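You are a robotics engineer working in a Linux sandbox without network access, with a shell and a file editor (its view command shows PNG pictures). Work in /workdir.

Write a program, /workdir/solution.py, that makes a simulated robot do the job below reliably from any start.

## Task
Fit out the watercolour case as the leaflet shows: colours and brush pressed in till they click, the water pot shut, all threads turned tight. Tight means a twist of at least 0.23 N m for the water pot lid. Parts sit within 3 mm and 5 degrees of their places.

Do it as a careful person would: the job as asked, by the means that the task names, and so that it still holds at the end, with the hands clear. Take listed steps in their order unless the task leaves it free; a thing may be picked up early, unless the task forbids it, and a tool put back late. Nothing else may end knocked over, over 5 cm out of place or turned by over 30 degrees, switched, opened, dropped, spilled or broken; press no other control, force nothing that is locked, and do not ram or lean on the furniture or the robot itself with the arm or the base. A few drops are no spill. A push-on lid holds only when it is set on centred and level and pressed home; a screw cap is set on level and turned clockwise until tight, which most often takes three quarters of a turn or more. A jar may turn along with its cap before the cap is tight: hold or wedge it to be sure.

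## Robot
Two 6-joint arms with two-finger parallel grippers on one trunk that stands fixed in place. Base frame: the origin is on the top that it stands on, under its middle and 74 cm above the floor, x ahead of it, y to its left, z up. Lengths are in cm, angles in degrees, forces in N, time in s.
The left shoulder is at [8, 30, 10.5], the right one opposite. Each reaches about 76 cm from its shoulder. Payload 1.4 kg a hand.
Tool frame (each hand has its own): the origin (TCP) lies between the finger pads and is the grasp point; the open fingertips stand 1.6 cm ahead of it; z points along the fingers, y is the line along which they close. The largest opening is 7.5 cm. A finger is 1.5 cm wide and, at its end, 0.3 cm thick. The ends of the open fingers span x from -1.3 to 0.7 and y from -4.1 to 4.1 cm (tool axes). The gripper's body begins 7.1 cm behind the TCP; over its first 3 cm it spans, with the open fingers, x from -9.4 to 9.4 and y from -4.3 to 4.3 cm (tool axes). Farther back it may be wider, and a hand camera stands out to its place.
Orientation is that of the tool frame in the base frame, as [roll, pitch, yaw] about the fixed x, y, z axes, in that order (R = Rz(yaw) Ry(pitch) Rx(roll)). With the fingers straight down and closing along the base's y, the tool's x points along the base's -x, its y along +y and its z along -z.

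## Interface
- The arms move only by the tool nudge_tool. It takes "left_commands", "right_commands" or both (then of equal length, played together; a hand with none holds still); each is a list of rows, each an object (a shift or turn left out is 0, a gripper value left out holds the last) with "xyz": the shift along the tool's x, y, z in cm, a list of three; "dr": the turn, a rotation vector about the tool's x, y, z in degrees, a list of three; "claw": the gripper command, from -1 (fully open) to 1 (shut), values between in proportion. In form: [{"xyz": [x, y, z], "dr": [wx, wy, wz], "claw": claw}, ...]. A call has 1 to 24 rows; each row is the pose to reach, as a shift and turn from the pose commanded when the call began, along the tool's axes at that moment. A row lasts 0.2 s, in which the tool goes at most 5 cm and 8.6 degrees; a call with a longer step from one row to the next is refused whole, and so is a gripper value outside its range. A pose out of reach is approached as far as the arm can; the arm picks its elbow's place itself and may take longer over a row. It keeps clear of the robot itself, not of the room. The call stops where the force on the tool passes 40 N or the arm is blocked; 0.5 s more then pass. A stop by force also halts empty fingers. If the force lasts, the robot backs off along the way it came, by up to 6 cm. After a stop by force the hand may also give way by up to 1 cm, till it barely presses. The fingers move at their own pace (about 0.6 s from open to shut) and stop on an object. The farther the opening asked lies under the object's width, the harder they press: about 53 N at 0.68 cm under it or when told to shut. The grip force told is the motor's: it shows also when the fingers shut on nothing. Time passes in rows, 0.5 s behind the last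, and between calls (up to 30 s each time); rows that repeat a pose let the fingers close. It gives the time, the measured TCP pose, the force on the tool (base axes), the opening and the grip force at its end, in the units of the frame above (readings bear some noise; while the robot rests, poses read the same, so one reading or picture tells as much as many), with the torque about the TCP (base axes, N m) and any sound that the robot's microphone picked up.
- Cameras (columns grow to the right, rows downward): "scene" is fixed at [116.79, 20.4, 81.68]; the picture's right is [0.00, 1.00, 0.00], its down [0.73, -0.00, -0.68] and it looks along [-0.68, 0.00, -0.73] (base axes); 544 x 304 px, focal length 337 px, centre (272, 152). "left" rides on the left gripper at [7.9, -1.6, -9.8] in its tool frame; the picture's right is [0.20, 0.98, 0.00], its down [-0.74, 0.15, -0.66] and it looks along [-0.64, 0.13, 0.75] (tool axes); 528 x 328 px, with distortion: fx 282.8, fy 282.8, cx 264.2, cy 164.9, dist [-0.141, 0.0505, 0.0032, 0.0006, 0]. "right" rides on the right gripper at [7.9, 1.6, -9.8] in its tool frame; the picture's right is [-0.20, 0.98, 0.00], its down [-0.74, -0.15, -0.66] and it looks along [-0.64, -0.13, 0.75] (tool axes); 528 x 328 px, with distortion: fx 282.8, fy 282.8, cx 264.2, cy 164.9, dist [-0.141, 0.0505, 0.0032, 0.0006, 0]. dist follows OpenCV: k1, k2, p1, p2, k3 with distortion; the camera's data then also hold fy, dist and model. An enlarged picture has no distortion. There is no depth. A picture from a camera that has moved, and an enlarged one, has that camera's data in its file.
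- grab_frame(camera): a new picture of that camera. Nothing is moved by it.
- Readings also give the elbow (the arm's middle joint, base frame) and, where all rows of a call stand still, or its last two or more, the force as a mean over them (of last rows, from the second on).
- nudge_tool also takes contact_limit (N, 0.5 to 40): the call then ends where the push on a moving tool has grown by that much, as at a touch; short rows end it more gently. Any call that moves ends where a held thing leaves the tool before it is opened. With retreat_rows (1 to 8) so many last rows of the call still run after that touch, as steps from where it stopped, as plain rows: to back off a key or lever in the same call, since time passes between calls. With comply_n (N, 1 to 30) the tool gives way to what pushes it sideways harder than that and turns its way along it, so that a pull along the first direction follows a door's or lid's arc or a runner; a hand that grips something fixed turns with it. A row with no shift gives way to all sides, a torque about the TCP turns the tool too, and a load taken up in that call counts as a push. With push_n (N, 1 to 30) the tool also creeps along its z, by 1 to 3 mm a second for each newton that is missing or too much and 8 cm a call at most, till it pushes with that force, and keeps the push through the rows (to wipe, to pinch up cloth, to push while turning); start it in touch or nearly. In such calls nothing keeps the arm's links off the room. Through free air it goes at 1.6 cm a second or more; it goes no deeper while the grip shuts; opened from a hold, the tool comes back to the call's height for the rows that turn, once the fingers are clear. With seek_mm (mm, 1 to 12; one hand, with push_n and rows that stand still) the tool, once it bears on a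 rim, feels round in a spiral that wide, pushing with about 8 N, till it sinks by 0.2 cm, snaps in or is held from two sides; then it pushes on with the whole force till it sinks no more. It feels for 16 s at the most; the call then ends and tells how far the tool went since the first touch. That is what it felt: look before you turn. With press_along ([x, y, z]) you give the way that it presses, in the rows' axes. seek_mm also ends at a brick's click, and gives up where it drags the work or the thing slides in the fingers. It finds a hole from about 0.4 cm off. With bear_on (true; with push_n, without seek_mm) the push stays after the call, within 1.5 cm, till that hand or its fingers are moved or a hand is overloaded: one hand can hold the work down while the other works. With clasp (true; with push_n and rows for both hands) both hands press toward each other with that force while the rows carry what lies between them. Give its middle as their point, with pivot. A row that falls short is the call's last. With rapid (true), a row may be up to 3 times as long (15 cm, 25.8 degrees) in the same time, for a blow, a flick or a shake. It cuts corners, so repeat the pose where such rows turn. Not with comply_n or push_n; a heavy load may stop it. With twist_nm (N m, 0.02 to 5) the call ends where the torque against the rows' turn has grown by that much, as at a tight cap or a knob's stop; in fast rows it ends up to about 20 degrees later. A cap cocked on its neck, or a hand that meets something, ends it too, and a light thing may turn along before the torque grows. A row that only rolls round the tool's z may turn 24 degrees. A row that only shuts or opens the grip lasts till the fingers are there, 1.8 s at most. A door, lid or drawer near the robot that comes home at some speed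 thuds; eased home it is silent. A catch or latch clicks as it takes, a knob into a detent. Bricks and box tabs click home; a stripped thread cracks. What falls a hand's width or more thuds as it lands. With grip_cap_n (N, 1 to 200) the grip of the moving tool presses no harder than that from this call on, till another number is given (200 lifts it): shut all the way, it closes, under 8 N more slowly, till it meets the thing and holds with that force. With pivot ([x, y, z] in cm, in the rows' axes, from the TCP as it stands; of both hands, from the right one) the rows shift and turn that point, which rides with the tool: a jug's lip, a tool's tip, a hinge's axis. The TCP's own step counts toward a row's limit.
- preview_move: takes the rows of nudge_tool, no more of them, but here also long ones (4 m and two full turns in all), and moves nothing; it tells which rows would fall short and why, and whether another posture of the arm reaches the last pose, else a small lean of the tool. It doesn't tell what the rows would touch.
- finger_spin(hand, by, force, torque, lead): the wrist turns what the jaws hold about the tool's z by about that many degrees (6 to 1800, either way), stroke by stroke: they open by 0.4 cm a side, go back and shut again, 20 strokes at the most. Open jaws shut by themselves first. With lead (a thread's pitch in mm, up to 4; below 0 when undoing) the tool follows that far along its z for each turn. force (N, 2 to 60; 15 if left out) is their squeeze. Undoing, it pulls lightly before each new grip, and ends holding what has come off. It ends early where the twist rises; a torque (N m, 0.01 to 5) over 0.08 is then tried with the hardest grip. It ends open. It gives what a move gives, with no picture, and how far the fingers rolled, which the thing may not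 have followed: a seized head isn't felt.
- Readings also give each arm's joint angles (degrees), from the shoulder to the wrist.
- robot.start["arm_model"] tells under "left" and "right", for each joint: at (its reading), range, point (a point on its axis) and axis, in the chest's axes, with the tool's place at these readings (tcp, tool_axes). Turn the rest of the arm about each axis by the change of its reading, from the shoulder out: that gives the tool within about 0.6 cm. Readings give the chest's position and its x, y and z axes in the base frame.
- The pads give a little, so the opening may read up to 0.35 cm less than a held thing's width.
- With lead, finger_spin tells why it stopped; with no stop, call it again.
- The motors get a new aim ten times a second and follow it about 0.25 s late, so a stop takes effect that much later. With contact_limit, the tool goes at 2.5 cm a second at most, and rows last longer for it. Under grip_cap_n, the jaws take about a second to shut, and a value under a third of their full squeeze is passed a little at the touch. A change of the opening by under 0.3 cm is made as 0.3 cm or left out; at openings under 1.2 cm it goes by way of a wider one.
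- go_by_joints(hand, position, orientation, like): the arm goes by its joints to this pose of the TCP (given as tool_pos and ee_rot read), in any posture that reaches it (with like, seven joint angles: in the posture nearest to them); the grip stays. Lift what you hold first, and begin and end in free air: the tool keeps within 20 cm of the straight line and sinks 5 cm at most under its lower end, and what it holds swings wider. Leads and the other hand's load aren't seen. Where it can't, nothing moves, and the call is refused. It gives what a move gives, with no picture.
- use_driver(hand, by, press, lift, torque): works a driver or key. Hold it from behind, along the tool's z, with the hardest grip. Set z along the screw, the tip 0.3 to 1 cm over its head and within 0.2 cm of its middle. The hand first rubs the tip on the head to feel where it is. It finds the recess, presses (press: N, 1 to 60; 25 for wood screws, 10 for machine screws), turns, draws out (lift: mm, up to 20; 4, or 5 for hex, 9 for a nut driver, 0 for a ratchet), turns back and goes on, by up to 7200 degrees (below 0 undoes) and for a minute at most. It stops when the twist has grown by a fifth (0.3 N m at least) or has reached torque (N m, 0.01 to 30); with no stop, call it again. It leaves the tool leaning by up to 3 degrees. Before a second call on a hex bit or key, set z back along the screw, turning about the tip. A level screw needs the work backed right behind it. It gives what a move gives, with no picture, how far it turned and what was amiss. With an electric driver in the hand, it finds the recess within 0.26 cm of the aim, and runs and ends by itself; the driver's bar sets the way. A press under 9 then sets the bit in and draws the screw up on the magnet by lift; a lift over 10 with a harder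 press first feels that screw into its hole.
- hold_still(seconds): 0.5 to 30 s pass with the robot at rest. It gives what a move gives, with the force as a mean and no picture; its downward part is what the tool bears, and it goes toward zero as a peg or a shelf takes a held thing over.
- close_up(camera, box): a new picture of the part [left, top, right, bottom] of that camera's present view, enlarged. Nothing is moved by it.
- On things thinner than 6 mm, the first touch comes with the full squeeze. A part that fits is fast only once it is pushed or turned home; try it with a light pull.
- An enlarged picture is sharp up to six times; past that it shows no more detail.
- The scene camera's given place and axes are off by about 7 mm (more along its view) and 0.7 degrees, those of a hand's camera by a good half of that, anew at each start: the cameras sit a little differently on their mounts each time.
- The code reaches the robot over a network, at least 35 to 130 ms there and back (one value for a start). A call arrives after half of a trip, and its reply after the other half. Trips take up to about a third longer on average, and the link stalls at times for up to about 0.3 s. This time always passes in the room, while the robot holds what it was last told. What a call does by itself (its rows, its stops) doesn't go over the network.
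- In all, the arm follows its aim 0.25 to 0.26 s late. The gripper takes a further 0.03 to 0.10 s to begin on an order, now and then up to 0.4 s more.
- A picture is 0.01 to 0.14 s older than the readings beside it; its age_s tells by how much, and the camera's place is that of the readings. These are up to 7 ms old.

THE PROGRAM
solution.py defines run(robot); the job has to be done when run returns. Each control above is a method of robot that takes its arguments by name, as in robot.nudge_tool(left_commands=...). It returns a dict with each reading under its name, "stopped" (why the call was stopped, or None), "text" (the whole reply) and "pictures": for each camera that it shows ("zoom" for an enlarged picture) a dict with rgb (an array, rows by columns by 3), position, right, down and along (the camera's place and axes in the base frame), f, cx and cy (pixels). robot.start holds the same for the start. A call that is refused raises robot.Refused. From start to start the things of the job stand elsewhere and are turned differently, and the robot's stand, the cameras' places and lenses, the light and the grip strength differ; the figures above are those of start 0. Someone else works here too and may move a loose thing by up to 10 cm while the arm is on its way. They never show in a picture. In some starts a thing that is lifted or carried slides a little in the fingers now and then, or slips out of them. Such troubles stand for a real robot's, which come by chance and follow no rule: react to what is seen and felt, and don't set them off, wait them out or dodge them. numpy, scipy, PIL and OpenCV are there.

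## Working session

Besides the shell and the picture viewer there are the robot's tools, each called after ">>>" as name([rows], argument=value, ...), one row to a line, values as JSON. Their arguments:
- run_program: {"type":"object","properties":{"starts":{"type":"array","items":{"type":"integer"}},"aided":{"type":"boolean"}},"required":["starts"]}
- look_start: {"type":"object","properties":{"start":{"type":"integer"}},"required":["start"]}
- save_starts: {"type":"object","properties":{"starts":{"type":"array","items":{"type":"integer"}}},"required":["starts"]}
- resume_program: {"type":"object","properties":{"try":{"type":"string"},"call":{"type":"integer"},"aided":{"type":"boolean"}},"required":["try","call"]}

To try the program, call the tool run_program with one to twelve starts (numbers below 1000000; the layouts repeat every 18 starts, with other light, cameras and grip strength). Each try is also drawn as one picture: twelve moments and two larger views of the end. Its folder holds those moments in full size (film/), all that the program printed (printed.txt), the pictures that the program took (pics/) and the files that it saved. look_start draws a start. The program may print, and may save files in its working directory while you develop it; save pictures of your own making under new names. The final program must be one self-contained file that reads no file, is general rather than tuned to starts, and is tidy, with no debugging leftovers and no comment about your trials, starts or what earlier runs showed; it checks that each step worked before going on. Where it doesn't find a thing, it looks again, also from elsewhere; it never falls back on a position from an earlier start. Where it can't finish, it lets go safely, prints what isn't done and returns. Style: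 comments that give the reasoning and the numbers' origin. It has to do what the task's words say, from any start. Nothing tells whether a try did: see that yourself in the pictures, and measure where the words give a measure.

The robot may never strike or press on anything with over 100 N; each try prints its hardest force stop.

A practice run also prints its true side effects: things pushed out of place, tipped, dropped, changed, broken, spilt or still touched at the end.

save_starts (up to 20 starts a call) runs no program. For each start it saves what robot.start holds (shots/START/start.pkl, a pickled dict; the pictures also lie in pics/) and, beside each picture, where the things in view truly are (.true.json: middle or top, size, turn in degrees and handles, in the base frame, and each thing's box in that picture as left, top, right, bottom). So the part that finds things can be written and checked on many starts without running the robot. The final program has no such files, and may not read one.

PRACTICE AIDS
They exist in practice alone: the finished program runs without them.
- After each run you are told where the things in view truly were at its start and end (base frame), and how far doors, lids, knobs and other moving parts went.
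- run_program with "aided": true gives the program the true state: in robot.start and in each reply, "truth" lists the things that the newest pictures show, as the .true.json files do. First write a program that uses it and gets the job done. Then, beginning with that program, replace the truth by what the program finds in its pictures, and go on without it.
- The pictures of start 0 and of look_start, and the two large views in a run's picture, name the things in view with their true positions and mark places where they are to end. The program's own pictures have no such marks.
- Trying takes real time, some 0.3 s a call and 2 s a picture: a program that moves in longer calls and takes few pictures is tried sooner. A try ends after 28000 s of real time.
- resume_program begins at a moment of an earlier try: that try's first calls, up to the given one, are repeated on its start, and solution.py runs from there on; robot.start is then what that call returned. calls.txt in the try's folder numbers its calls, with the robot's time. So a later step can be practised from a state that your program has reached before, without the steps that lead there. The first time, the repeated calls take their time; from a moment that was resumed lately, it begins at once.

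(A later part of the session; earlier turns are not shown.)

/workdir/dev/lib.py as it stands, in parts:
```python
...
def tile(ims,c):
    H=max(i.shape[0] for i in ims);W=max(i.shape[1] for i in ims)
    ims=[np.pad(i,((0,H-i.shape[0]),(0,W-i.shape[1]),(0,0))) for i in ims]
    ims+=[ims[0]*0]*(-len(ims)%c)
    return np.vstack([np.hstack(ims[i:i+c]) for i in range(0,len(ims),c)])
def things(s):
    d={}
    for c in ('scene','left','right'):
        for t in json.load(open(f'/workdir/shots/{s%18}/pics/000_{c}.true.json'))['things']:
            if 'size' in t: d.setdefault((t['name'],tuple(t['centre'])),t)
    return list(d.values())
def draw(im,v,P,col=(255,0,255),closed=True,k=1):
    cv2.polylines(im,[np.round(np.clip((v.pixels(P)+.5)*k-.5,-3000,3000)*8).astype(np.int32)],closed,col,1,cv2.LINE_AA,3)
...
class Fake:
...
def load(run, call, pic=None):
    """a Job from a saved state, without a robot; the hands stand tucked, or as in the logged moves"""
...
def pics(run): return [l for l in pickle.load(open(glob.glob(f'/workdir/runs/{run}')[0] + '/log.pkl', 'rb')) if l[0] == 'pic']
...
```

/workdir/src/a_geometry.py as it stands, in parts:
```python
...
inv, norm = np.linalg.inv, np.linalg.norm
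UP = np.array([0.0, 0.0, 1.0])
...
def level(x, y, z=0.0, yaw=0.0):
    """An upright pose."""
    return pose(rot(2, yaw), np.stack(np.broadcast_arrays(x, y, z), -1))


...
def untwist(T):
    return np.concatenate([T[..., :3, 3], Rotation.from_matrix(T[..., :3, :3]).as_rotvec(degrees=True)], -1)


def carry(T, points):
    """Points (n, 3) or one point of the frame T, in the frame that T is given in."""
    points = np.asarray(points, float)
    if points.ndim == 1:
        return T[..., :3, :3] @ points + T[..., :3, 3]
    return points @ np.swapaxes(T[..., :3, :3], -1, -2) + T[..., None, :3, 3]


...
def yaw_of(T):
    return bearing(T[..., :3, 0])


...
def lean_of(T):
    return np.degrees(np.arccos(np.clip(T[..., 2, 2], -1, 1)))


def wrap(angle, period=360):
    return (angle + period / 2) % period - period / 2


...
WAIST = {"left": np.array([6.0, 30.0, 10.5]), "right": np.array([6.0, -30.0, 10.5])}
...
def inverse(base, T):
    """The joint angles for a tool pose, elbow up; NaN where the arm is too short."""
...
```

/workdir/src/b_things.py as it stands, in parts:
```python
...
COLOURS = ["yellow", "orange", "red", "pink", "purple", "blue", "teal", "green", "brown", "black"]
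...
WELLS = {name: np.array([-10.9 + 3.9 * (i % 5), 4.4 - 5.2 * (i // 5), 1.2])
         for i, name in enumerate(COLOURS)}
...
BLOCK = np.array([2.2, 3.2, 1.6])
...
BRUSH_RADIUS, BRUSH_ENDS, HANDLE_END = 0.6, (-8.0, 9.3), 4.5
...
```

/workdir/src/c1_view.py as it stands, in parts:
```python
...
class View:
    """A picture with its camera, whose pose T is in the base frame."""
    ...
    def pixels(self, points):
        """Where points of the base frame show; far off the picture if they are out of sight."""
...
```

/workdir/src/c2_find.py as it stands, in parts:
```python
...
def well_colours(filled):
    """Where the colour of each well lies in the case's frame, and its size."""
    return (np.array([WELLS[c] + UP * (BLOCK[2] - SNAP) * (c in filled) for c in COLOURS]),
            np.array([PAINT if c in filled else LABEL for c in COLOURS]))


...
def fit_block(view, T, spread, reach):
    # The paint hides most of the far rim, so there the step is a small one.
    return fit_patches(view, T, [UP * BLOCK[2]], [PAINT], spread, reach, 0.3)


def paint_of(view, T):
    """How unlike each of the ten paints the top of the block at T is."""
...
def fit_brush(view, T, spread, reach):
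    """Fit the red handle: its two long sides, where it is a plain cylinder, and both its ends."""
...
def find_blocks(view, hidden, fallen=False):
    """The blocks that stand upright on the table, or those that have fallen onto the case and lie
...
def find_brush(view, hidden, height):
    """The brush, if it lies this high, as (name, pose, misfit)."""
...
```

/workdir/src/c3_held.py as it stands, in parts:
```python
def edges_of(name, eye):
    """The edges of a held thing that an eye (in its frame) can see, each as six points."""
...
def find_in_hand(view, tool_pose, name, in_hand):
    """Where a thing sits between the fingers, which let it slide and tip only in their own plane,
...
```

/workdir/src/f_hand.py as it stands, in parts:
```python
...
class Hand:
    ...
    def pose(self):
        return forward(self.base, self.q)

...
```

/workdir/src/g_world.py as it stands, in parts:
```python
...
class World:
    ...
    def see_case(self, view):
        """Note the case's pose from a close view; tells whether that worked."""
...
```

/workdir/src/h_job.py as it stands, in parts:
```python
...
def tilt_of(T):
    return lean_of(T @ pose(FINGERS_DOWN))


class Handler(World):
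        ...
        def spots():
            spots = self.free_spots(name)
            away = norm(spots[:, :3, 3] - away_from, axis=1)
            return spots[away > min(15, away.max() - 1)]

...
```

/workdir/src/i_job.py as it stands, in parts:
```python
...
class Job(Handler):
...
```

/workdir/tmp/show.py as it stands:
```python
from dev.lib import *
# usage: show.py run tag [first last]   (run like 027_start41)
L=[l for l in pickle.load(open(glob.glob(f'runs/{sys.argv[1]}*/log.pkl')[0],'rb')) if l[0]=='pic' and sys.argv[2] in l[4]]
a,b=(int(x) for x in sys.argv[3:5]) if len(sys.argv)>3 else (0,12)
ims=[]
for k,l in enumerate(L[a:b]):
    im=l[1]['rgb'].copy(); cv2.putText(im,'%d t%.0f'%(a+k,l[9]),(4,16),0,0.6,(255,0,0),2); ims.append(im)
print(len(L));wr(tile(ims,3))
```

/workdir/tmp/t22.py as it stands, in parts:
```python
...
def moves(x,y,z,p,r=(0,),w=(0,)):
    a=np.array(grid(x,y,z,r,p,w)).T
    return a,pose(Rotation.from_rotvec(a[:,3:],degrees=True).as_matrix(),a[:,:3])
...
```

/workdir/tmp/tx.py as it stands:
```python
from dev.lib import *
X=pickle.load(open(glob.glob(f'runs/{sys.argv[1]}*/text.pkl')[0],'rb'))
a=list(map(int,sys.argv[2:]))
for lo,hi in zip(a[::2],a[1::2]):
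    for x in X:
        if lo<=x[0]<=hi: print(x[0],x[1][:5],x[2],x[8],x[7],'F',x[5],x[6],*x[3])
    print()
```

```bash
cd /workdir && cat > tmp/q21.py <<'E'
from dev.lib import *
import os
ims=[]
for d in sorted(glob.glob('runs/04*')):
    if not os.path.exists(d+'/log.pkl'): continue
    P=[p for p in pics(d[5:]) if p[4]=='brush']
    k=next((k for k,p in enumerate(P) if p[8]=='brush'),None)
    if not k: continue
    p=P[k-1]; v=View(p[1]); b=p[5]['brush']
    found=find_brush(v,lambda x:False,1.2)
    f=fit_brush(v,b,(1, 1, 0.1, 0.3, 0.3, 6),10); e=carry(inv(b),v.eye)-[HANDLE_END,0,.6]
    g=fit_brush(v,f.T,(1, 1, 0.5, 1, 1, 6),4)
    print(d[5:],len(found),'angle %.0f'%np.degrees(np.arcsin(e[0]/norm(e))),'share %.2f'%f.share,f.agree[-10:].astype(int),untwist(inv(b)@f.T)[:3],untwist(inv(b)@g.T)[[0,2,4]])
    K=4; im=cv2.resize(v.rgb,None,fx=K,fy=K,interpolation=cv2.INTER_CUBIC)
    a=np.radians(np.arange(0,360,20)); draw(im,v,carry(f.T,np.c_[0*a+HANDLE_END,.6*np.cos(a),.6+.6*np.sin(a)]),(0,255,0),True,K)
    c=(v.pixels(carry(f.T,[HANDLE_END,0,.6]))*K).astype(int); ims.append(im[max(c[1]-150,0):c[1]+150,max(c[0]-130,0):c[0]+130])
wr(tile(ims,6))
E
./py tmp/q21.py
```

```text
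040_start9 1 angle -53 share 0.76 [0 0 0 0 0 1 1 1 1 1] [-0.19 -0.14 -0.05] [ 0.02 -0.21  0.08]
041_start54 0 angle -50 share 0.81 [0 0 0 0 0 1 1 1 1 1] [ 0.07  0.13 -0.05] [ 0.53 -0.41  0.11]
042_start56 0 angle -46 share 0.81 [0 0 0 0 0 1 1 1 1 1] [ 0.01  0.09 -0.04] [ 0.49 -0.48  0.05]
042_start61 0 angle 9 share 0.95 [1 1 1 1 1 1 1 1 1 1] [-0.15 -0.16 -0.07] [-0.19 -0.19  0.51]
044_start58 0 angle -42 share 0.81 [0 0 0 0 0 1 1 1 1 1] [-0.02  0.1  -0.04] [ 0.41 -0.49  0.09]
044_start64 0 angle 13 share 0.93 [1 1 1 1 1 1 1 1 1 1] [-0.08 -0.08 -0.03] [-0.15 -0.19  0.81]
044_start66 0 angle -56 share 0.81 [0 0 0 0 0 1 1 1 1 1] [ 0.22  0.01 -0.06] [ 0.81 -0.42  0.14]
044_start69 0 angle -57 share 0.83 [0 0 0 0 0 1 1 1 1 1] [ 0.09  0.01 -0.06] [ 0.34 -0.22  0.04]
045_start59 0 angle -53 share 0.71 [0 0 0 0 0 1 1 1 1 1] [-0.55  0.03 -0.06] [-0.09 -0.41  0.  ]
045_start62 0 angle -49 share 0.86 [0 0 0 0 0 1 1 1 1 1] [ 0.22  0.03 -0.05] [ 0.43 -0.22  0.06]
045_start65 0 angle -54 share 0.88 [0 0 0 0 0 1 1 1 1 1] [ 0.25  0.03 -0.07] [ 0.55 -0.27  0.02]
045_start84 0 angle -56 share 0.76 [0 0 0 0 0 1 1 1 1 1] [ 0.23  0.07 -0.04] [ 0.87 -0.44 -0.01]
```

View /workdir/tmp/a.png

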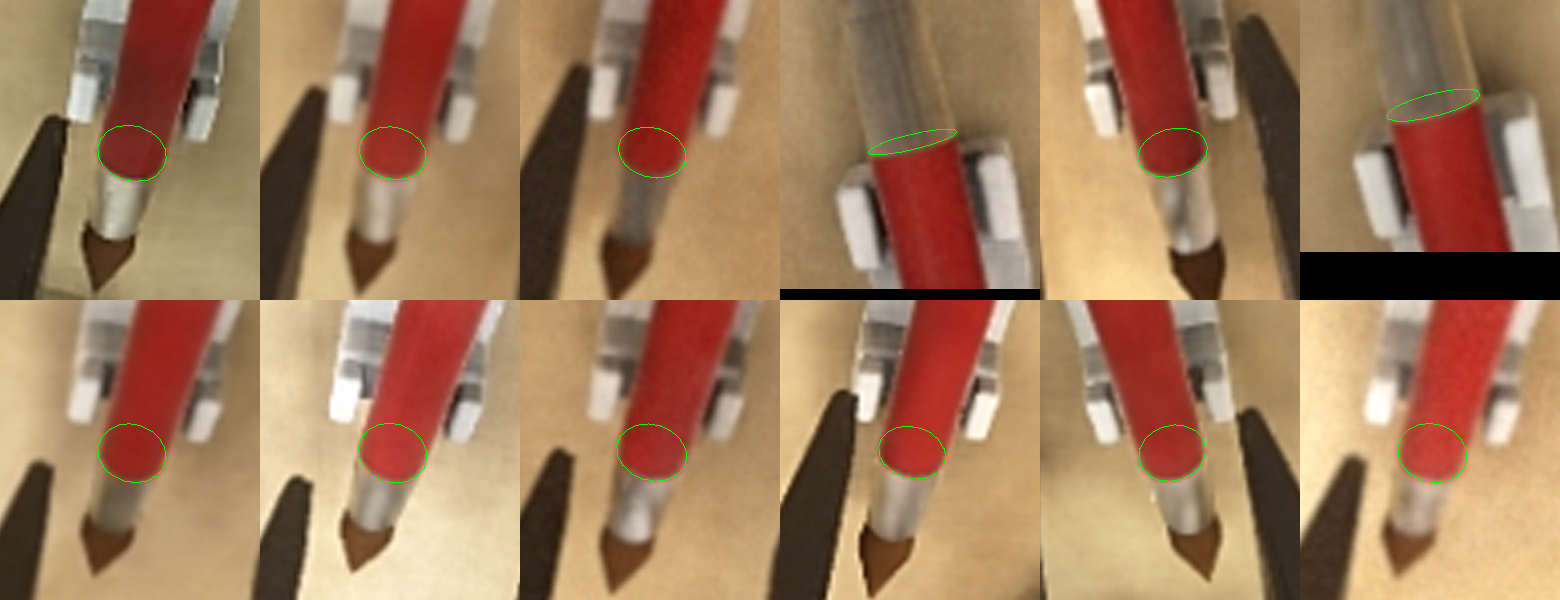

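```bash
cd /workdir && ./py tmp/tx.py 045_start59 186 224 456 492 | cut -c1-130; cat > tmp/q22.py <<'E'
from dev.lib import *
# the true place of a block relative to its well, in each picture of its step
run,name=sys.argv[1:3]
case=None
for p in pics(run):
    c=[t for t in p[10] or [] if t['name']=='watercolour case']
    if c: case=level(*c[0]['centre'][:2],0,c[0]['yaw'])
    if p[4]!=name: continue
    B=[t for t in p[10] if t['name']=='watercolour block']
    at=(p[2]@p[6])[:3,3] if p[8] else p[5][name][:3,3] if name in p[5] else None
    if at is None: continue
    t=min(B,key=lambda t:norm(np.array(t['centre'])-at-.8*UP))
    est=carry(inv(p[5]['case']),at+.8*UP)-WELLS[name]
    print('%.0f'%p[9],p[8],'true',carry(inv(case),t['centre'])-WELLS[name],'yaw %.0f'%wrap(t['yaw']-yaw_of(case),180),'tilt',t['tilt'],'est',est,t['centre'])
E
./py tmp/q22.py 045_start59 yellow; ./py tmp/q22.py 045_start59 blue
```

```text
186 nudge 240.3 follow [51.07 12.92  5.59] F [-6.1, 2.4, -1.9] 2.11
187 nudge 244.5 follow [37.26 26.33  7.58] F [5.6, -0.6, 0.6] 2.11
188 previ None hover [37.26 26.33  7.58] F None None
189 grab_ None _logged [37.26 26.33  7.58] F None None
190 nudge 246.2 follow [37.33 26.16  5.94] F [-0.2, -0.2, 2.1] 2.11
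191 nudge 247.1 follow [37.34 26.26  5.77] F [-0.9, -0.1, 1.9] 2.11
192 nudge 248.1 follow [37.33 26.24  5.72] F [2.1, 0.5, 1.8] 2.11
193 nudge 249.1 follow [37.09 26.13  4.41] F [0.2, 0.4, 1.6] 2.11
194 nudge 250.0 follow [37.53 26.15  4.71] F [-5.3, 1.3, -2.2] 2.11
195 nudge 251.0 follow [36.97 26.19  4.39] F [-0.1, 0.2, 2.3] 2.11
196 nudge 251.9 follow [37.38 26.18  4.57] F [-3.8, -0.1, -0.6] 2.11
197 nudge 252.9 follow [37.41 26.18  4.52] F [4.5, -0.7, 0.6] 2.11
198 grab_ None _logged [37.4  26.18  4.48] F None None
199 nudge 254.2 follow [37.06 26.23  4.46] F [1.6, -0.2, 0.2] 2.11
200 nudge 255.2 follow [37.07 26.22  4.26] F [2.8, -0.3, 1.3] 2.11
201 nudge 256.1 follow [37.12 26.22  4.32] F [-2.4, -0.4, -2.9] 2.11
202 nudge 257.1 follow [37.19 26.21  4.44] F [-2.4, -0.3, -1.9] 2.11
203 grab_ None _logged [37.19 26.21  4.44] F None None
204 nudge 258.7 follow [37.01 26.19  3.86] F [-1.6, 0.4, 6.4] 2.11
205 nudge 261.0 bear [37.01 26.21  3.87] F [1.6, -1.7, 8.8] 2.11
206 nudge 262.0 bear [36.99 26.25  3.87] F [2.1, 0.0, 12.5] 2.11
207 nudge 262.9 bear [36.92 26.28  3.86] F [1.0, -0.5, 17.4] 2.11
208 nudge 263.9 bear [36.7  26.35  3.64] F [0.0, -0.1, 22.8] 2.11
209 nudge 264.8 bear [36.51 26.38  3.37] F [2.0, -1.4, 24.8] 2.11
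210 nudge 265.9 relax [37.01 26.28  3.79] F [-0.9, -2.3, 2.5] 2.11
211 nudge 266.9 set_opening [37.01 26.28  3.79] F [-0.2, -0.6, 0.5] 3.0
212 nudge 268.2 follow [37.14 26.23  7.81] F [1.2, -1.4, -3.0] 3.0
213 nudge 273.6 follow [37.42 26.06  8.35] F [-3.7, -0.3, -1.1] 0.0
214 previ None hover [37.42 26.06  8.35] F None None
215 nudge 274.8 follow [36.79 26.07  4.8 ] F [-0.6, -0.1, 5.0] 0.0
216 nudge 275.8 follow [37.62 26.11  4.96] F [-2.6, -0.7, -2.3] 0.0
217 nudge 276.7 follow [37.3  26.1   4.96] F [0.1, 0.2, -0.1] 0.0
218 nudge 277.9 follow [37.29 26.08  4.71] F [-0.9, 0.4, 5.5] 0.0
219 nudge 278.8 bear [37.27 26.12  4.68] F [0.7, -0.8, 9.5] 0.0
220 nudge 279.8 bear [37.25 26.14  4.64] F [0.7, 0.0, 20.9] 0.0
221 nudge 280.8 bear [37.04 26.14  4.34] F [0.9, -0.9, 23.8] 0.0
222 nudge 281.7 bear [36.96 26.17  4.18] F [0.1, -1.0, 28.7] 0.0
223 nudge 282.7 bear [36.93 26.21  4.16] F [0.4, -0.4, 34.8] 0.0
224 nudge 283.6 relax [37.27 26.14  4.62] F [-2.0, 0.2, 4.2] 0.0

456 nudge 591.8 follow [59.37 21.67  3.33] F [4.3, -1.5, 1.9] 3.78
457 nudge 592.8 follow [59.39 21.72  2.45] F [-1.1, -0.3, 2.4] 3.78
458 nudge 593.7 follow [59.37 21.73  2.39] F [4.4, -1.0, 0.4] 3.78
459 nudge 594.7 set_opening [59.34 21.74  2.37] F [5.7, -1.4, 0.4] 2.07
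460 nudge 597.0 follow [59.13 21.78  4.72] F [-5.9, 1.3, -2.8] 2.07
461 nudge 602.5 follow [42.3  22.67  7.14] F [5.6, -0.5, 0.7] 2.07
462 nudge 603.5 follow [40.31 22.5   6.85] F [5.3, -0.4, 1.3] 2.07
463 previ None hover [40.31 22.5   6.85] F None None
464 grab_ None _logged [40.31 22.5   6.85] F None None
465 nudge 605.0 follow [40.38 21.98  5.86] F [0.5, 0.5, 1.9] 2.07
466 nudge 605.9 follow [40.56 22.13  5.81] F [-4.9, -1.1, -1.3] 2.07
467 nudge 606.9 follow [40.51 22.15  4.54] F [0.0, 0.6, 2.3] 2.07
468 nudge 607.9 follow [40.78 22.16  4.59] F [-5.6, 1.0, -0.5] 2.07
469 nudge 608.8 follow [40.69 22.08  4.56] F [0.4, 0.9, -0.7] 2.07
470 grab_ None _logged [40.72 22.08  4.56] F None None
471 nudge 610.3 follow [40.84 22.16  4.02] F [-0.3, -0.5, 2.0] 2.07
472 nudge 612.6 bear [40.82 22.26  4.  ] F [-0.4, -1.6, 7.1] 2.07
473 nudge 613.6 bear [40.83 22.29  3.99] F [1.2, 0.1, 11.1] 2.07
474 nudge 614.5 bear [40.68 22.35  3.92] F [1.4, -0.5, 16.7] 2.07
475 nudge 615.5 bear [40.46 22.36  3.55] F [-0.2, 0.8, 19.9] 2.07
476 nudge 616.5 bear [40.3  22.4   3.21] F [1.5, -0.2, 25.7] 2.07
477 nudge 617.6 relax [40.9  22.19  3.79] F [-1.9, 1.1, 2.8] 2.07
478 nudge 619.1 set_opening [40.83 22.13  3.76] F [-0.7, 0.6, 0.2] 2.89
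479 nudge 620.4 follow [40.83 22.15  7.57] F [-0.2, -0.3, -2.9] 2.89
480 nudge 622.8 follow [40.78 22.24  8.28] F [-7.3, 1.9, -2.6] 0.0
481 previ None hover [40.78 22.24  8.28] F None None
482 nudge 624.0 follow [40.21 22.3   4.82] F [-0.6, 0.1, 4.3] 0.0
483 nudge 625.0 follow [41.06 22.13  4.95] F [0.3, -0.1, -1.5] 0.0
484 nudge 625.9 follow [40.54 22.22  4.96] F [4.1, -0.6, 0.1] 0.0
485 nudge 626.9 follow [40.7  22.16  4.94] F [4.7, -1.3, 0.8] 0.0
486 nudge 628.0 follow [40.98 22.07  4.7 ] F [-0.9, 0.3, 4.6] 0.0
487 nudge 629.0 bear [40.98 22.07  4.68] F [-1.4, 0.0, 7.8] 0.0
488 nudge 630.0 bear [40.96 22.09  4.64] F [-1.2, 0.9, 19.7] 0.0
489 nudge 630.9 bear [40.9  22.12  4.6 ] F [0.7, -0.1, 25.8] 0.0
490 nudge 631.9 bear [40.69 22.15  4.14] F [0.6, -0.9, 29.1] 0.0
491 nudge 632.9 bear [40.67 22.14  4.13] F [-3.2, -0.3, 34.9] 0.0
492 nudge 633.8 relax [40.97 22.08  4.63] F [-2.6, -0.1, 1.6] 0.0

235 None true [  2.02 -18.88  -0.4 ] yaw -4 tilt 0 est [  2.14 -19.44  -0.32] [51.0, 12.9, 0.8]
244 yellow true [0.13 0.19 4.9 ] yaw -1 tilt 1 est [0.05 0.07 4.82] [37.3, 26.3, 6.1]
253 yellow true [0.15 0.05 1.9 ] yaw 0 tilt 0 est [ 0.15 -0.13  1.67] [37.4, 26.2, 3.1]
257 yellow true [-0.08  0.25  1.8 ] yaw 0 tilt 1 est [-0.01  0.01  1.64] [37.1, 26.2, 3.0]
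289 None true [-0.01  0.18  0.9 ] yaw 2 tilt 10 est [-0.    0.01  0.8 ] [37.2, 26.2, 2.1]
296 yellow true [-0.06 -0.04  5.  ] yaw 1 tilt 4 est [-0.04  0.12  4.83] [37.3, 26.0, 6.2]
302 yellow true [-0.07  0.11  1.6 ] yaw 0 tilt 3 est [-0.07 -0.01  1.61] [37.2, 26.1, 2.8]
478 None true [40.47 -4.56 -0.4 ] yaw 27 tilt 0 est [40.26 -3.99 -0.59] [74.6, 44.7, 0.8]
499 None true [40.47 -4.56 -0.4 ] yaw 27 tilt 0 est [40.49 -4.25 -0.59] [74.6, 44.7, 0.8]
514 None true [40.47 -4.56 -0.4 ] yaw 27 tilt 0 est [40.66 -4.37 -0.59] [74.6, 44.7, 0.8]
516 None true [40.47 -4.56 -0.4 ] yaw 27 tilt 0 est [41.99 -4.94 -0.6 ] [74.6, 44.7, 0.8]
540 None true [34.06 -6.76 -0.4 ] yaw 41 tilt 0 est [33.82 -6.51 -0.56] [71.1, 38.9, 0.8]
549 None true [34.06 -6.76 -0.4 ] yaw 41 tilt 0 est [34.84 -7.34 -0.56] [71.1, 38.9, 0.8]
568 None true [ 24.2  -11.66  -0.4 ] yaw 51 tilt 0 est [ 23.07 -10.38  -0.51] [66.7, 28.8, 0.8]
570 None true [ 24.2  -11.66  -0.4 ] yaw 51 tilt 0 est [ 24.74 -12.16  -0.52] [66.7, 28.8, 0.8]
586 None true [ 13.71 -11.87  -0.4 ] yaw 68 tilt 0 est [ 12.51 -11.66  -0.47] [58.8, 21.9, 0.8]
587 None true [ 13.71 -11.87  -0.4 ] yaw 68 tilt 0 est [ 14.25 -12.41  -0.47] [58.8, 21.9, 0.8]
604 blue true [-0.11  0.9   4.1 ] yaw 0 tilt 1 est [-0.13  0.28  4.05] [40.0, 22.8, 5.3]
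609 blue true [-0.06  0.34  1.7 ] yaw 0 tilt 0 est [ 0.04 -0.04  1.61] [40.4, 22.4, 2.9]
640 None true [0.02 0.27 1.  ] yaw -2 tilt 10 est [ 0.  -0.   0.8] [40.5, 22.4, 2.2]
644 None true [0.02 0.27 1.  ] yaw -2 tilt 10 est [0.   0.39 0.75] [40.5, 22.4, 2.2]
652 blue true [ 0.19 -0.14  5.3 ] yaw 0 tilt 1 est [ 0.14 -0.05  5.04] [40.9, 22.2, 6.5]
659 blue true [-0.04  0.06  1.6 ] yaw 0 tilt 2 est [-0.04 -0.02  1.48] [40.6, 22.2, 2.8]
```

```bash
cd /workdir && cat > tmp/q23.py <<'E'
from dev.lib import *
ims=[]
for run,ts in (('045_start59',(257,609,659)),):
  for p in pics(run):
    if round(p[9]) not in ts: continue
    tag=p[8]; v=View(p[1]); ih,s=find_in_hand(v,p[2],tag,p[6]); 
    w=Job(Fake(0)); w.things=dict(p[5]); w.seated=set(p[7]); ok=w.see_case(v); C=w.things['case']
    print(s,untwist(inv(p[6])@ih),'t%.0f'%tilt_of(inv(p[6])),ok,C[2,3],lean_of(C),carry(inv(C),(p[2]@ih)[:3,3]+.8*UP)-WELLS[tag], carry(ih,UP*.8))
    K=3; im=cv2.resize(v.rgb,None,fx=K,fy=K,interpolation=cv2.INTER_CUBIC)
    for H,col in ((ih,(255,0,255)),):
        for e in edges_of(tag,carry(inv(p[2]@H),v.eye)): draw(im,v,carry(p[2]@H,e),col,False,K)
    for c,sz in zip(*well_colours(w.seated)): draw(im,v,carry(C,c+np.array([[1,1,0],[1,-1,0],[-1,-1,0],[-1,1,0]])*np.r_[sz,0]/2),(0,255,0),True,K)
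    ims.append(im[0*K:260*K,170*K:360*K])
wr(tile(ims,3))
E
./py tmp/q23.py
```

```text
0.5222143441628976 [ 0.  0.  0.  0. -0.  0.] t20 True 0.06801068820816152 0.46300996648196374 [-0.08  0.06  1.54] [ 0.27 -0.    1.58]
0.5869540076092926 [ 0.  0.  0. -0. -0. -0.] t30 True 0.11471393340099136 0.17872924098589046 [-0.05 -0.04  1.53] [0.85 0.04 1.53]
0.6337444679491835 [ 0. -0.  0.  0. -0. -0.] t15 True -0.003846271186616835 0.17564890225079363 [-0.07 -0.03  1.51] [ 0.27 -0.02  1.67]
```

View /workdir/tmp/a.png

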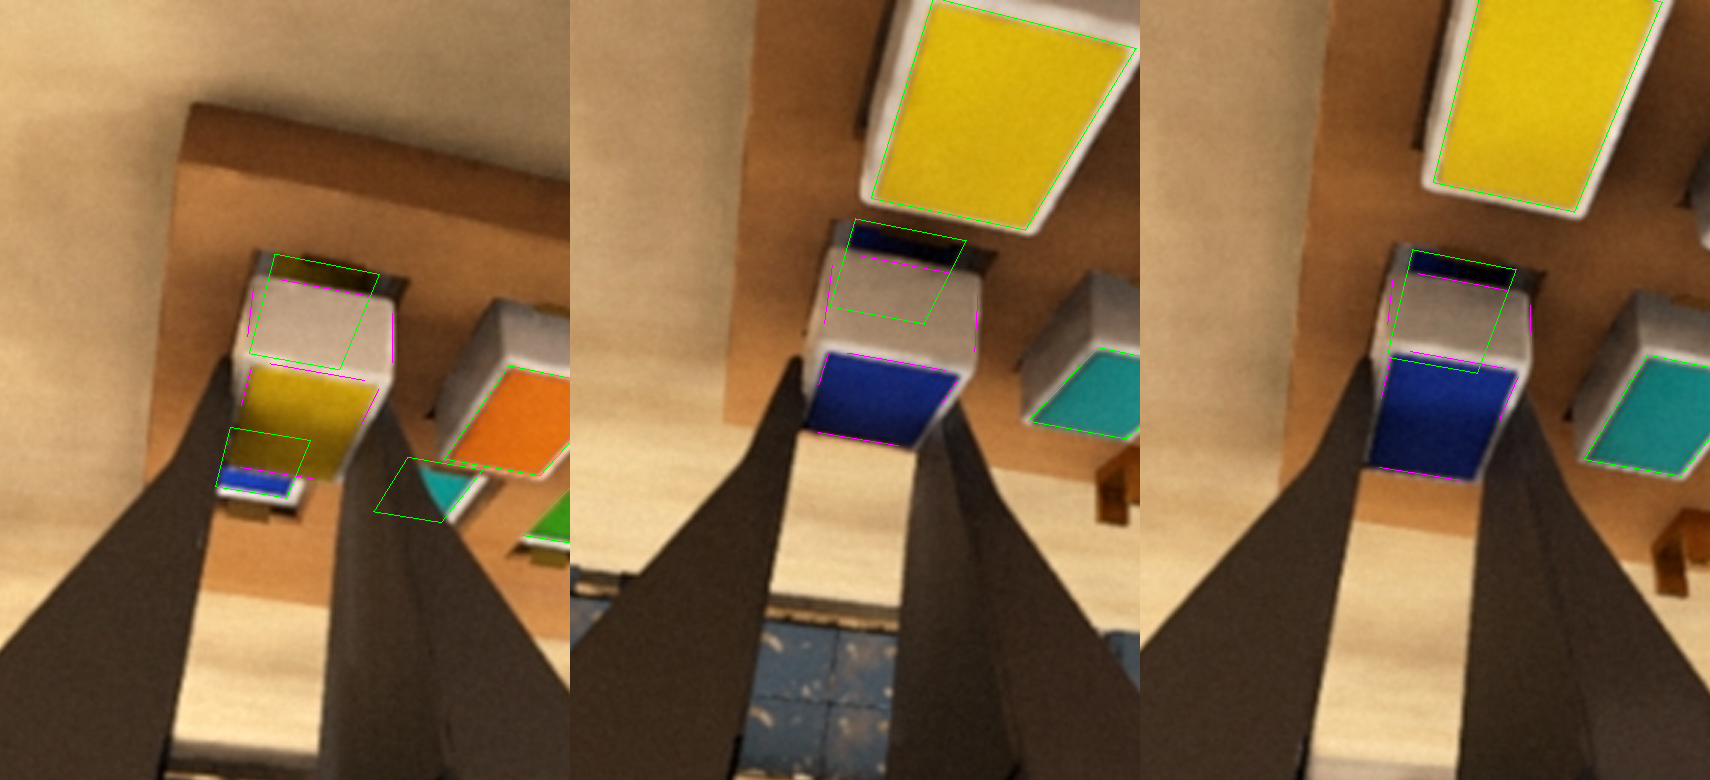

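```bash
cd /workdir && cat > tmp/q24.py <<'E'
from dev.lib import *
import os
rows=[]
for d in sorted(glob.glob('runs/04[0-5]*')):
    if not os.path.exists(d+'/log.pkl'): continue
    P=pics(d[5:]); case=None
    for i,p in enumerate(P):
        c=[t for t in p[10] or [] if t['name']=='watercolour case']
        if c: case=level(*c[0]['centre'][:2],0,c[0]['yaw'])
        n=p[8]
        if n not in COLOURS or P[i-1][8] or n not in P[i-1][5]: continue
        j=i
        while j+1<len(P) and P[j+1][8]==n: j+=1
        q=P[j]; est=carry(inv(q[5]['case']),(q[2]@q[6])[:3,3])-WELLS[n]
        if norm(est)>1.6: continue
        v=View(P[i-1][1]); f=[x for x in find_blocks(v,lambda x:False) if x[0]==n and norm(x[1][:2,3]-P[i-1][5][n][:2,3])<2]
        if not f: continue
        fit=fit_block(v,f[0][1],(1,1,1,.3,.3,5),3)
        w=Job(Fake(0)); w.things=dict(q[5]); w.seated=set(q[7]); v2=View(q[1]); w.see_case(v2); C=w.things['case']
        ih,s=find_in_hand(v2,q[2],n,q[6]); e=carry(inv(C),carry(q[2]@ih,.8*UP))
        t=min([t for t in q[10] if t['name']=='watercolour block'],key=lambda t:norm(np.array(t['centre'])-carry(case,e)))
        err=e-carry(inv(case),t['centre']); los=e-carry(inv(C),v2.eye); hx=los*[1,1,0]/norm(los[:2])
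        g=fit_block(v2,q[2]@ih,(1,1,1,1,1,1),3)
        rows.append((int(d[5:8]+d[14:]),fit.T[2,3],np.sqrt(fit.covariance[2,2]),err[2],err@hx,norm(f[0][1][:2,3]-C[:2,3]),tilt_of(inv(ih)),COLOURS.index(n),(g.T[:3,3]-(q[2]@ih)[:3,3])@(C[:3,:3]@los)/norm(los),g.share,C[2,3]))
R=np.array(rows); pickle.dump(R,open('tmp/r24.pkl','wb'))
print(len(R),'mean',R.mean(0)[1:],'sd',R.std(0)[1:]); print(np.corrcoef(R[:,[1,3,4,6,8,10]].T))
for r in sorted(set(R[:,0])): x=R[R[:,0]==r]; print(int(r),'fitz',x[:,1],'\n       errx',x[:,4])
E
./py tmp/q24.py
```

```text
129 mean [ 0.01  0.12 -0.06  0.04 24.96 11.06  4.48 -0.17  0.72  0.04] sd [0.15 0.02 0.07 0.07 6.68 8.91 2.91 0.23 0.17 0.05]
[[ 1.   -0.15  0.23  0.06 -0.15  0.01]
 [-0.15  1.   -0.48  0.09  0.11 -0.43]
 [ 0.23 -0.48  1.    0.18 -0.02  0.08]
 [ 0.06  0.09  0.18  1.    0.16 -0.07]
 [-0.15  0.11 -0.02  0.16  1.   -0.03]
 [ 0.01 -0.43  0.08 -0.07 -0.03  1.  ]]
409 fitz [0.15 0.07 0.13 0.24 0.08 0.27 0.05 0.12 0.23 0.03] 
       errx [ 0.16  0.1   0.14  0.12  0.12  0.02 -0.02  0.   -0.03 -0.15]
4154 fitz [-0.09 -0.08 -0.17 -0.12 -0.2  -0.2  -0.21 -0.12 -0.14 -0.16] 
       errx [ 0.03 -0.07  0.    0.02  0.    0.02 -0.03  0.    0.02 -0.09]
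4157 fitz [ 0.05  0.04  0.04  0.01 -0.05 -0.01 -0.    0.03  0.04] 
       errx [0.08 0.01 0.03 0.01 0.09 0.05 0.06 0.08 0.08]
4256 fitz [-0.17 -0.24 -0.15 -0.3  -0.09 -0.15 -0.16 -0.14 -0.22] 
       errx [ 0.05  0.05  0.04  0.05  0.05  0.08 -0.02  0.05 -0.04]
4261 fitz [-0.07  0.06 -0.14 -0.04 -0.   -0.08  0.09  0.02  0.04  0.08] 
       errx [-0.02 -0.06 -0.02 -0.15 -0.1  -0.05 -0.01  0.03 -0.05 -0.02]
4354 fitz [-0.12] 
       errx [0.07]
4458 fitz [ 0.02  0.08 -0.    0.08 -0.06 -0.03  0.04  0.06  0.11  0.01] 
       errx [ 0.08  0.12  0.07  0.02  0.08  0.05  0.05  0.   -0.01  0.05]
4464 fitz [-0.1   0.19 -0.08 -0.09 -0.09 -0.19  0.09 -0.13 -0.04  0.11] 
       errx [-0.08  0.07  0.    0.11 -0.06 -0.03  0.03 -0.1  -0.05  0.08]
4466 fitz [-0.03 -0.02 -0.11 -0.05 -0.15 -0.08  0.01  0.02  0.03] 
       errx [-0.09  0.09  0.1  -0.08 -0.05  0.04  0.12  0.15  0.05]
4469 fitz [0.13 0.17 0.17 0.25 0.09 0.1  0.08 0.14 0.22 0.17] 
       errx [0.07 0.03 0.11 0.07 0.07 0.09 0.05 0.06 0.03 0.08]
4559 fitz [-0.06  0.09 -0.01  0.06 -0.03  0.99  0.06  0.06 -0.06  0.14  0.19] 
       errx [ 0.05 -0.01  0.    0.06  0.2  -0.03  0.18  0.12  0.04  0.14  0.37]
4562 fitz [0.09 0.09 0.03 0.06 0.02 0.05 0.11 0.04 0.11 0.1 ] 
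       errx [-0.06  0.05  0.05  0.09  0.13  0.2   0.09  0.06  0.12  0.1 ]
4565 fitz [ 0.05  0.06  0.07  0.16 -0.02  0.17  0.06  0.15  0.16  0.18] 
       errx [0.06 0.01 0.06 0.16 0.19 0.11 0.02 0.1  0.06 0.13]
4584 fitz [-0.15 -0.19 -0.31 -0.11 -0.22 -0.18 -0.08 -0.12 -0.06 -0.22] 
       errx [-0.07  0.03  0.03  0.08  0.05  0.02 -0.04  0.09  0.08  0.02]
```

```bash
cd /workdir && ./py tmp/show.py 045_start59 blue 0 6
```

```text
18
```

View /workdir/tmp/a.png

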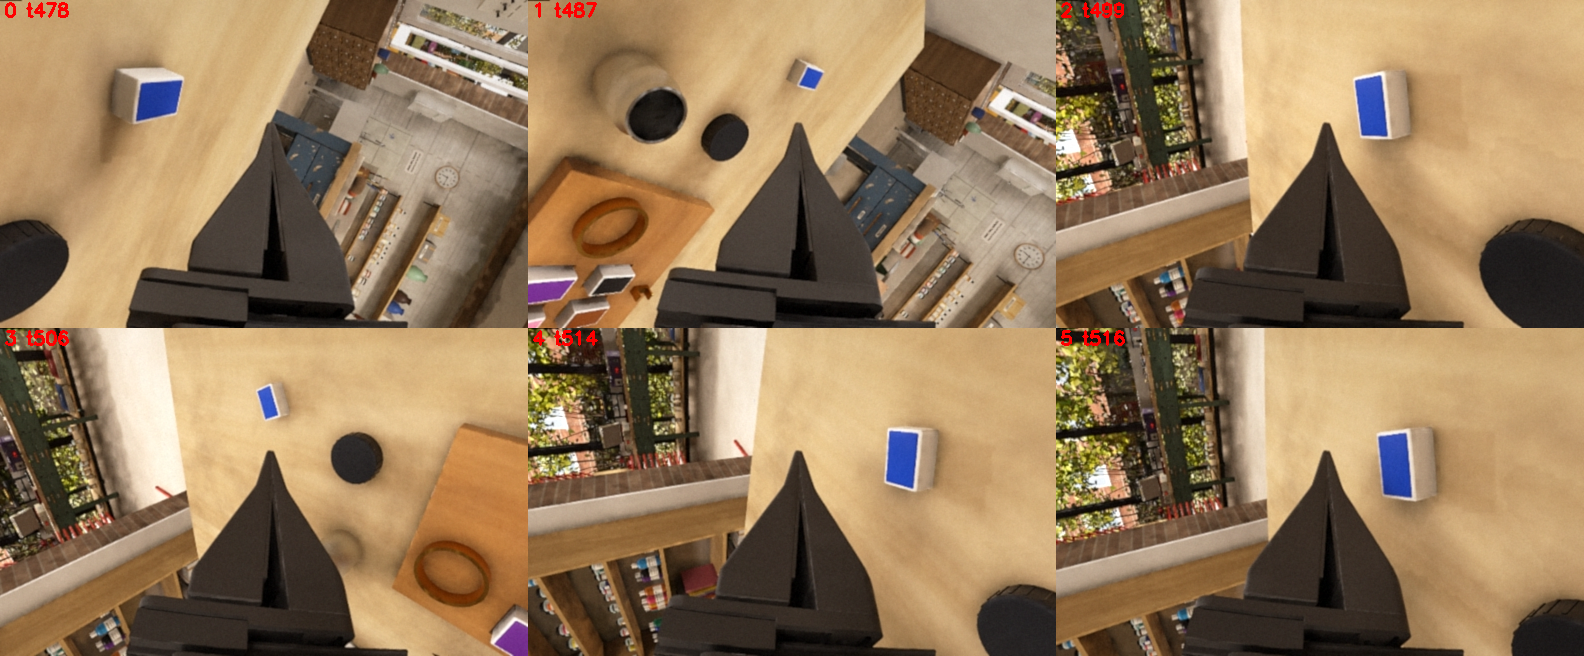

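```bash
cd /workdir && cat > tmp/q25.py <<'E'
from dev.lib import *
for run,tag,n in (('045_start59','blue',12),('045_start84','blue',5),('045_start62','blue',5),('045_start65','blue',3)):
  print(run)
  for p in [p for p in pics(run) if p[4]==tag][:n]:
    v=View(p[1]); out=[]
    for _, flat in spots(v, v.rgb[..., 0], (75, 100), BLOCK[2], (1.5, 12)):
        centre, sides, angle = cv2.minAreaRect(flat)
        T = level(*centre, 0, angle + 90 * (sides[0] > sides[1]))
        f=fit_block(v,T,(2,2,2,4,4,15),6)
        if f.share>.6 and COLOURS[paint_of(v,f.T).argmin()]==tag: out=[np.sort(sides),f.share,f.T[:3,3],lean_of(f.T),T[:2,3]]
    s=v.eye-(out[2] if out else 0)
    print(' %.0f'%p[9],[x[0] for x in find_blocks(v,lambda x:False) if x[0]==tag],*out,'slant %.0f d %.0f'%(np.degrees(np.arccos(s[2]/norm(s))),norm(s)),'roll',inverse(pose(p=WAIST['left' if p[2][1,3]>0 else 'right']),p[2]).round())
E
./py tmp/q25.py | cut -c1-220
```

```text
045_start59
 478 [] [1.6  2.37] 1.0 [75.77 45.18 -1.4 ] 1.499015675561344 [74.65 46.44] slant 46 d 16 roll [ 12.  64.  49.   9.  17. 100.]
 487 ['blue'] [1.76 2.73] 1.0 [75.02 44.7  -0.36] 1.1413982421531836 [74.48 44.98] slant 54 d 30 roll [ 18.  34.  79.  24.  15. 106.]
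 499 [] [2.21 3.37] 1.0 [76.97 45.43  1.77] 2.016801289996565 [77.6  47.22] slant 43 d 15 roll [  13.   62.   50.   11.  -16. -101.]
 506 ['blue'] [1.68 2.74] 1.0 [74.76 45.07 -0.12] 0.75375859459405 [74.71 45.  ] slant 42 d 29 roll [   7.   38.   68.   31.  -14. -105.]
 514 ['blue'] [1.89 2.91] 1.0 [76.07 45.2   0.23] 0.4099213428842186 [76.1  45.41] slant 36 d 17 roll [  11.   62.   49.   10.  -25. -106.]
 516 ['blue'] [1.88 2.88] 1.0 [75.72 45.24  0.04] 0.359738260692545 [75.74 45.29] slant 42 d 15 roll [ 13.  64.  52.   3. -15. -98.]
 540 ['blue'] [1.88 2.9 ] 1.0 [72.08 39.    0.08] 0.46652117370919227 [72.18 38.96] slant 50 d 16 roll [ -0.  59.  54.  13. -23.  73.]
 549 ['blue'] [1.86 2.87] 1.0 [71.54 39.14  0.07] 0.5736685629725269 [71.55 39.2 ] slant 32 d 16 roll [   9.   56.   57.   17.  -14. -101.]
 568 ['blue'] [1.88 2.96] 1.0 [67.43 28.83  0.1 ] 0.56937582234049 [67.54 28.76] slant 51 d 16 roll [-11.  57.  54.  31. -30.  59.]
 570 ['blue'] [1.88 2.92] 1.0 [67.22 28.82  0.02] 0.4414738492949908 [67.22 28.8 ] slant 42 d 15 roll [-10.  56.  56.  22. -26.  67.]
 586 ['blue'] [1.89 2.92] 1.0 [59.53 21.78  0.14] 0.6691623630004411 [59.67 21.82] slant 48 d 18 roll [-10.  46.  55.  55.  -5. -11.]
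 587 ['blue'] [1.89 2.94] 1.0 [59.49 21.84  0.17] 0.6780798070579113 [59.68 21.95] slant 49 d 16 roll [-11.  47.  54.  52. -14. -26.]
045_start84
 451 ['blue'] [1.82 2.82] 1.0 [80.22 47.29 -0.08] 0.2910976755398999 [80.19 47.2 ] slant 47 d 16 roll [ 13.  77.  33.  -0. -19. -96.]
 461 ['blue'] [1.86 2.9 ] 1.0 [78.97 45.53  0.06] 0.3381430722601734 [78.96 45.61] slant 47 d 15 roll [ 12.  76.  34.   3. -16. -96.]
 488 ['blue'] [1.86 2.88] 1.0 [72.68 36.49  0.09] 0.6681091049286281 [72.76 36.4 ] slant 46 d 15 roll [ 0. 64. 40. 28. -7. 83.]
 490 ['blue'] [1.78 2.75] 1.0 [73.02 36.49 -0.11] 0.6338695229455189 [72.83 36.5 ] slant 51 d 21 roll [ -5.  48.  64.  26. -17.  72.]
 512 [] slant 81 d 43 roll [ -6.   6. 118.  64. -50. -99.]
045_start62
 362 ['blue'] [1.91 2.95] 1.0 [73.86 39.37  0.16] 0.08896426180305121 [74.01 39.21] slant 45 d 15 roll [ 6. 61. 47. 22. 10. 98.]
 382 ['blue'] [1.83 2.93] 1.0 [67.99 42.02 -0.02] 0.5809083523531606 [67.94 42.02] slant 49 d 26 roll [ 13.  32.  79.  39.   7. 102.]
 386 ['blue'] [1.89 2.86] 1.0 [67.84 42.08  0.1 ] 0.6756030265906406 [67.88 42.01] slant 37 d 15 roll [  9.  53.  57.  29.  10. 101.]
 403 ['blue'] [1.81 2.81] 1.0 [59.26 47.21 -0.25] 0.6880946003807062 [58.94 47.34] slant 51 d 18 roll [23. 54. 41. 63. 21. 42.]
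 410 ['blue'] [1.88 2.98] 1.0 [59.1  47.08  0.07] 0.6655912110288227 [59.2  47.07] slant 53 d 16 roll [22. 48. 54. 48. 20. 31.]
045_start65
 344 ['blue'] [1.88 2.89] 1.0 [ 63.93 -62.05   0.04] 0.5471479345898408 [ 63.94 -62.05] slant 33 d 16 roll [-34.  64.  42.  28.  -3.  87.]
 362 ['blue'] [1.93 2.92] 1.0 [ 55.85 -57.03   0.11] 0.4697926815393312 [ 55.99 -57.06] slant 50 d 19 roll [-30.  54.  39.  63. -10. -22.]
 364 ['blue'] [1.94 2.93] 1.0 [ 55.81 -57.06   0.16] 0.682895094700617 [ 55.97 -57.18] slant 50 d 17 roll [-28.  53.  43.  54.   0.   0.]
```

```bash
cd /workdir && cat > tmp/q26.py <<'E'
from dev.lib import *
M=pickle.load(open('runs/045_start59/moves.pkl','rb'))
for m in M:
    if 468<m['t']<520: print('%.1f'%m['t'],m['by'],m['before'].round(),m['read'].round(),'miss',m['miss'])
w=load('045_start59',387); print(w.hand.errors, (w.hand.base-pose(p=WAIST['left']))[:3,3])
w=load('045_start84',384); print(w.hand.errors, (w.hand.base-pose(p=WAIST['left']))[:3,3])
E
./py tmp/q26.py; ./py tmp/tx.py 045_start59 387 412 | cut -c1-120
```

```text
476.9 travel [-6. 22. 89. 59. 13. 36.] [12. 74. 26. 24. 16. 94.] miss [ 0.07 -0.37  3.84 -0.88  0.13  0.  ]
487.4 travel [12. 76. 25. 25. 16. 94.] [18. 39. 71. 32. 13. 99.] miss [ 0.08 -0.35 -0.27  0.37  0.03 -0.31]
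497.8 travel [18. 39. 71. 32. 13. 99.] [  12.   74.   28.   27.  -18. -107.] miss [ 0.02  0.62 -3.31  2.33  0.12 -0.24]
505.9 travel [  13.   73.   29.   26.  -18. -107.] [   7.   44.   58.   40.  -15. -111.] miss [ 0.11  0.15  0.   -0.18 -0.01  0.35]
513.0 travel [   7.   44.   58.   40.  -15. -111.] [  11.   74.   27.   25.  -26. -112.] miss [ 0.1  -0.03  2.32 -0.27 -0.1  -0.03]
515.6 travel [  11.   74.   26.   26.  -26. -112.] [  13.   75.   33.   18.  -16. -104.] miss [-0.13  1.03 -4.69  0.64  0.18 -0.01]
518.4 move [  13.   74.   33.   17.  -16. -104.] [  13.   71.   40.   11.  -16. -104.] miss [-0.09  0.   -2.54  0.51 -0.19  0.  ]
[ 0.   -0.03 -0.87 -4.52  0.72  6.3   0.36  0.2   0.49  0.23 -0.17 -0.05  0.01 -0.09 -0.09 -0.09 -0.23  0.06 -0.17 -0.48 -0.29  0.02  0.   -0.18 -0.34] [-2.2  -0.28  0.  ]
[ 0.    0.13 -0.39 -0.63  0.55  2.23  0.27  0.29  0.42  0.12 -0.16 -0.05 -0.03 -0.12 -0.11 -0.1   0.2   0.06  0.03 -0.07  0.34  0.26 -0.03 -0.02 -0.39] [-0.32 -0.01 -0.03]
387 nudge 467.8 follow [43.77 24.67  7.66] F [0.9, 0.5, -2.8] 3.0
388 nudge 473.3 follow [71.4  38.41  7.95] F [-9.1, -1.8, -0.5] 0.0
389 nudge 476.9 follow [76.71 44.71  8.35] F [2.1, -0.3, 2.5] 0.0
390 go_by 477.7 reaches [76.46 44.71  6.25] F [-1.2, -0.6, -1.2] 0.0
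391 previ None hover [76.46 44.71  6.25] F None None
392 grab_ None _logged [76.46 44.71  6.25] F None None
393 nudge 483.2 follow [72.32 46.74  8.66] F [10.9, 3.2, -1.4] 0.0
394 nudge 487.4 follow [62.21 48.56 11.04] F [7.9, 1.8, -0.4] 0.0
395 grab_ None _logged [62.21 48.56 11.04] F None None
396 nudge 493.1 follow [68.71 46.31  7.57] F [-7.5, -1.2, -1.1] 0.0
397 nudge 497.8 follow [75.16 46.27  4.95] F [-10.4, -1.1, -0.3] 0.0
398 go_by 498.6 reaches [75.38 46.25  6.23] F [0.7, 0.0, 0.5] 0.0
399 previ None hover [75.38 46.25  6.23] F None None
400 grab_ None _logged [75.38 46.25  6.23] F None None
401 nudge 504.2 follow [69.14 39.24 11.96] F [9.8, 1.7, -0.5] 0.0
402 nudge 505.9 follow [66.59 37.31 13.3 ] F [10.5, 2.0, 1.6] 0.0
403 grab_ None _logged [66.59 37.31 13.3 ] F None None
404 nudge 511.6 follow [75.46 45.56  8.57] F [-0.4, -0.2, 1.5] 0.0
405 nudge 513.0 follow [75.83 46.23  7.76] F [0.6, -0.6, 2.3] 0.0
406 go_by 513.7 reaches [75.93 46.26  7.79] F [5.3, 0.7, 0.9] 0.0
407 previ None hover [75.93 46.26  7.79] F None None
408 grab_ None _logged [75.93 46.26  7.79] F None None
409 nudge 515.6 follow [75.9  46.54  3.91] F [-10.0, -3.3, 0.5] 0.0
410 go_by 516.4 reaches [76.03 46.59  4.63] F [-9.9, -1.9, -0.1] 0.0
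411 previ None hover [76.03 46.59  4.63] F None None
412 grab_ None _logged [76.03 46.59  4.63] F None None
```

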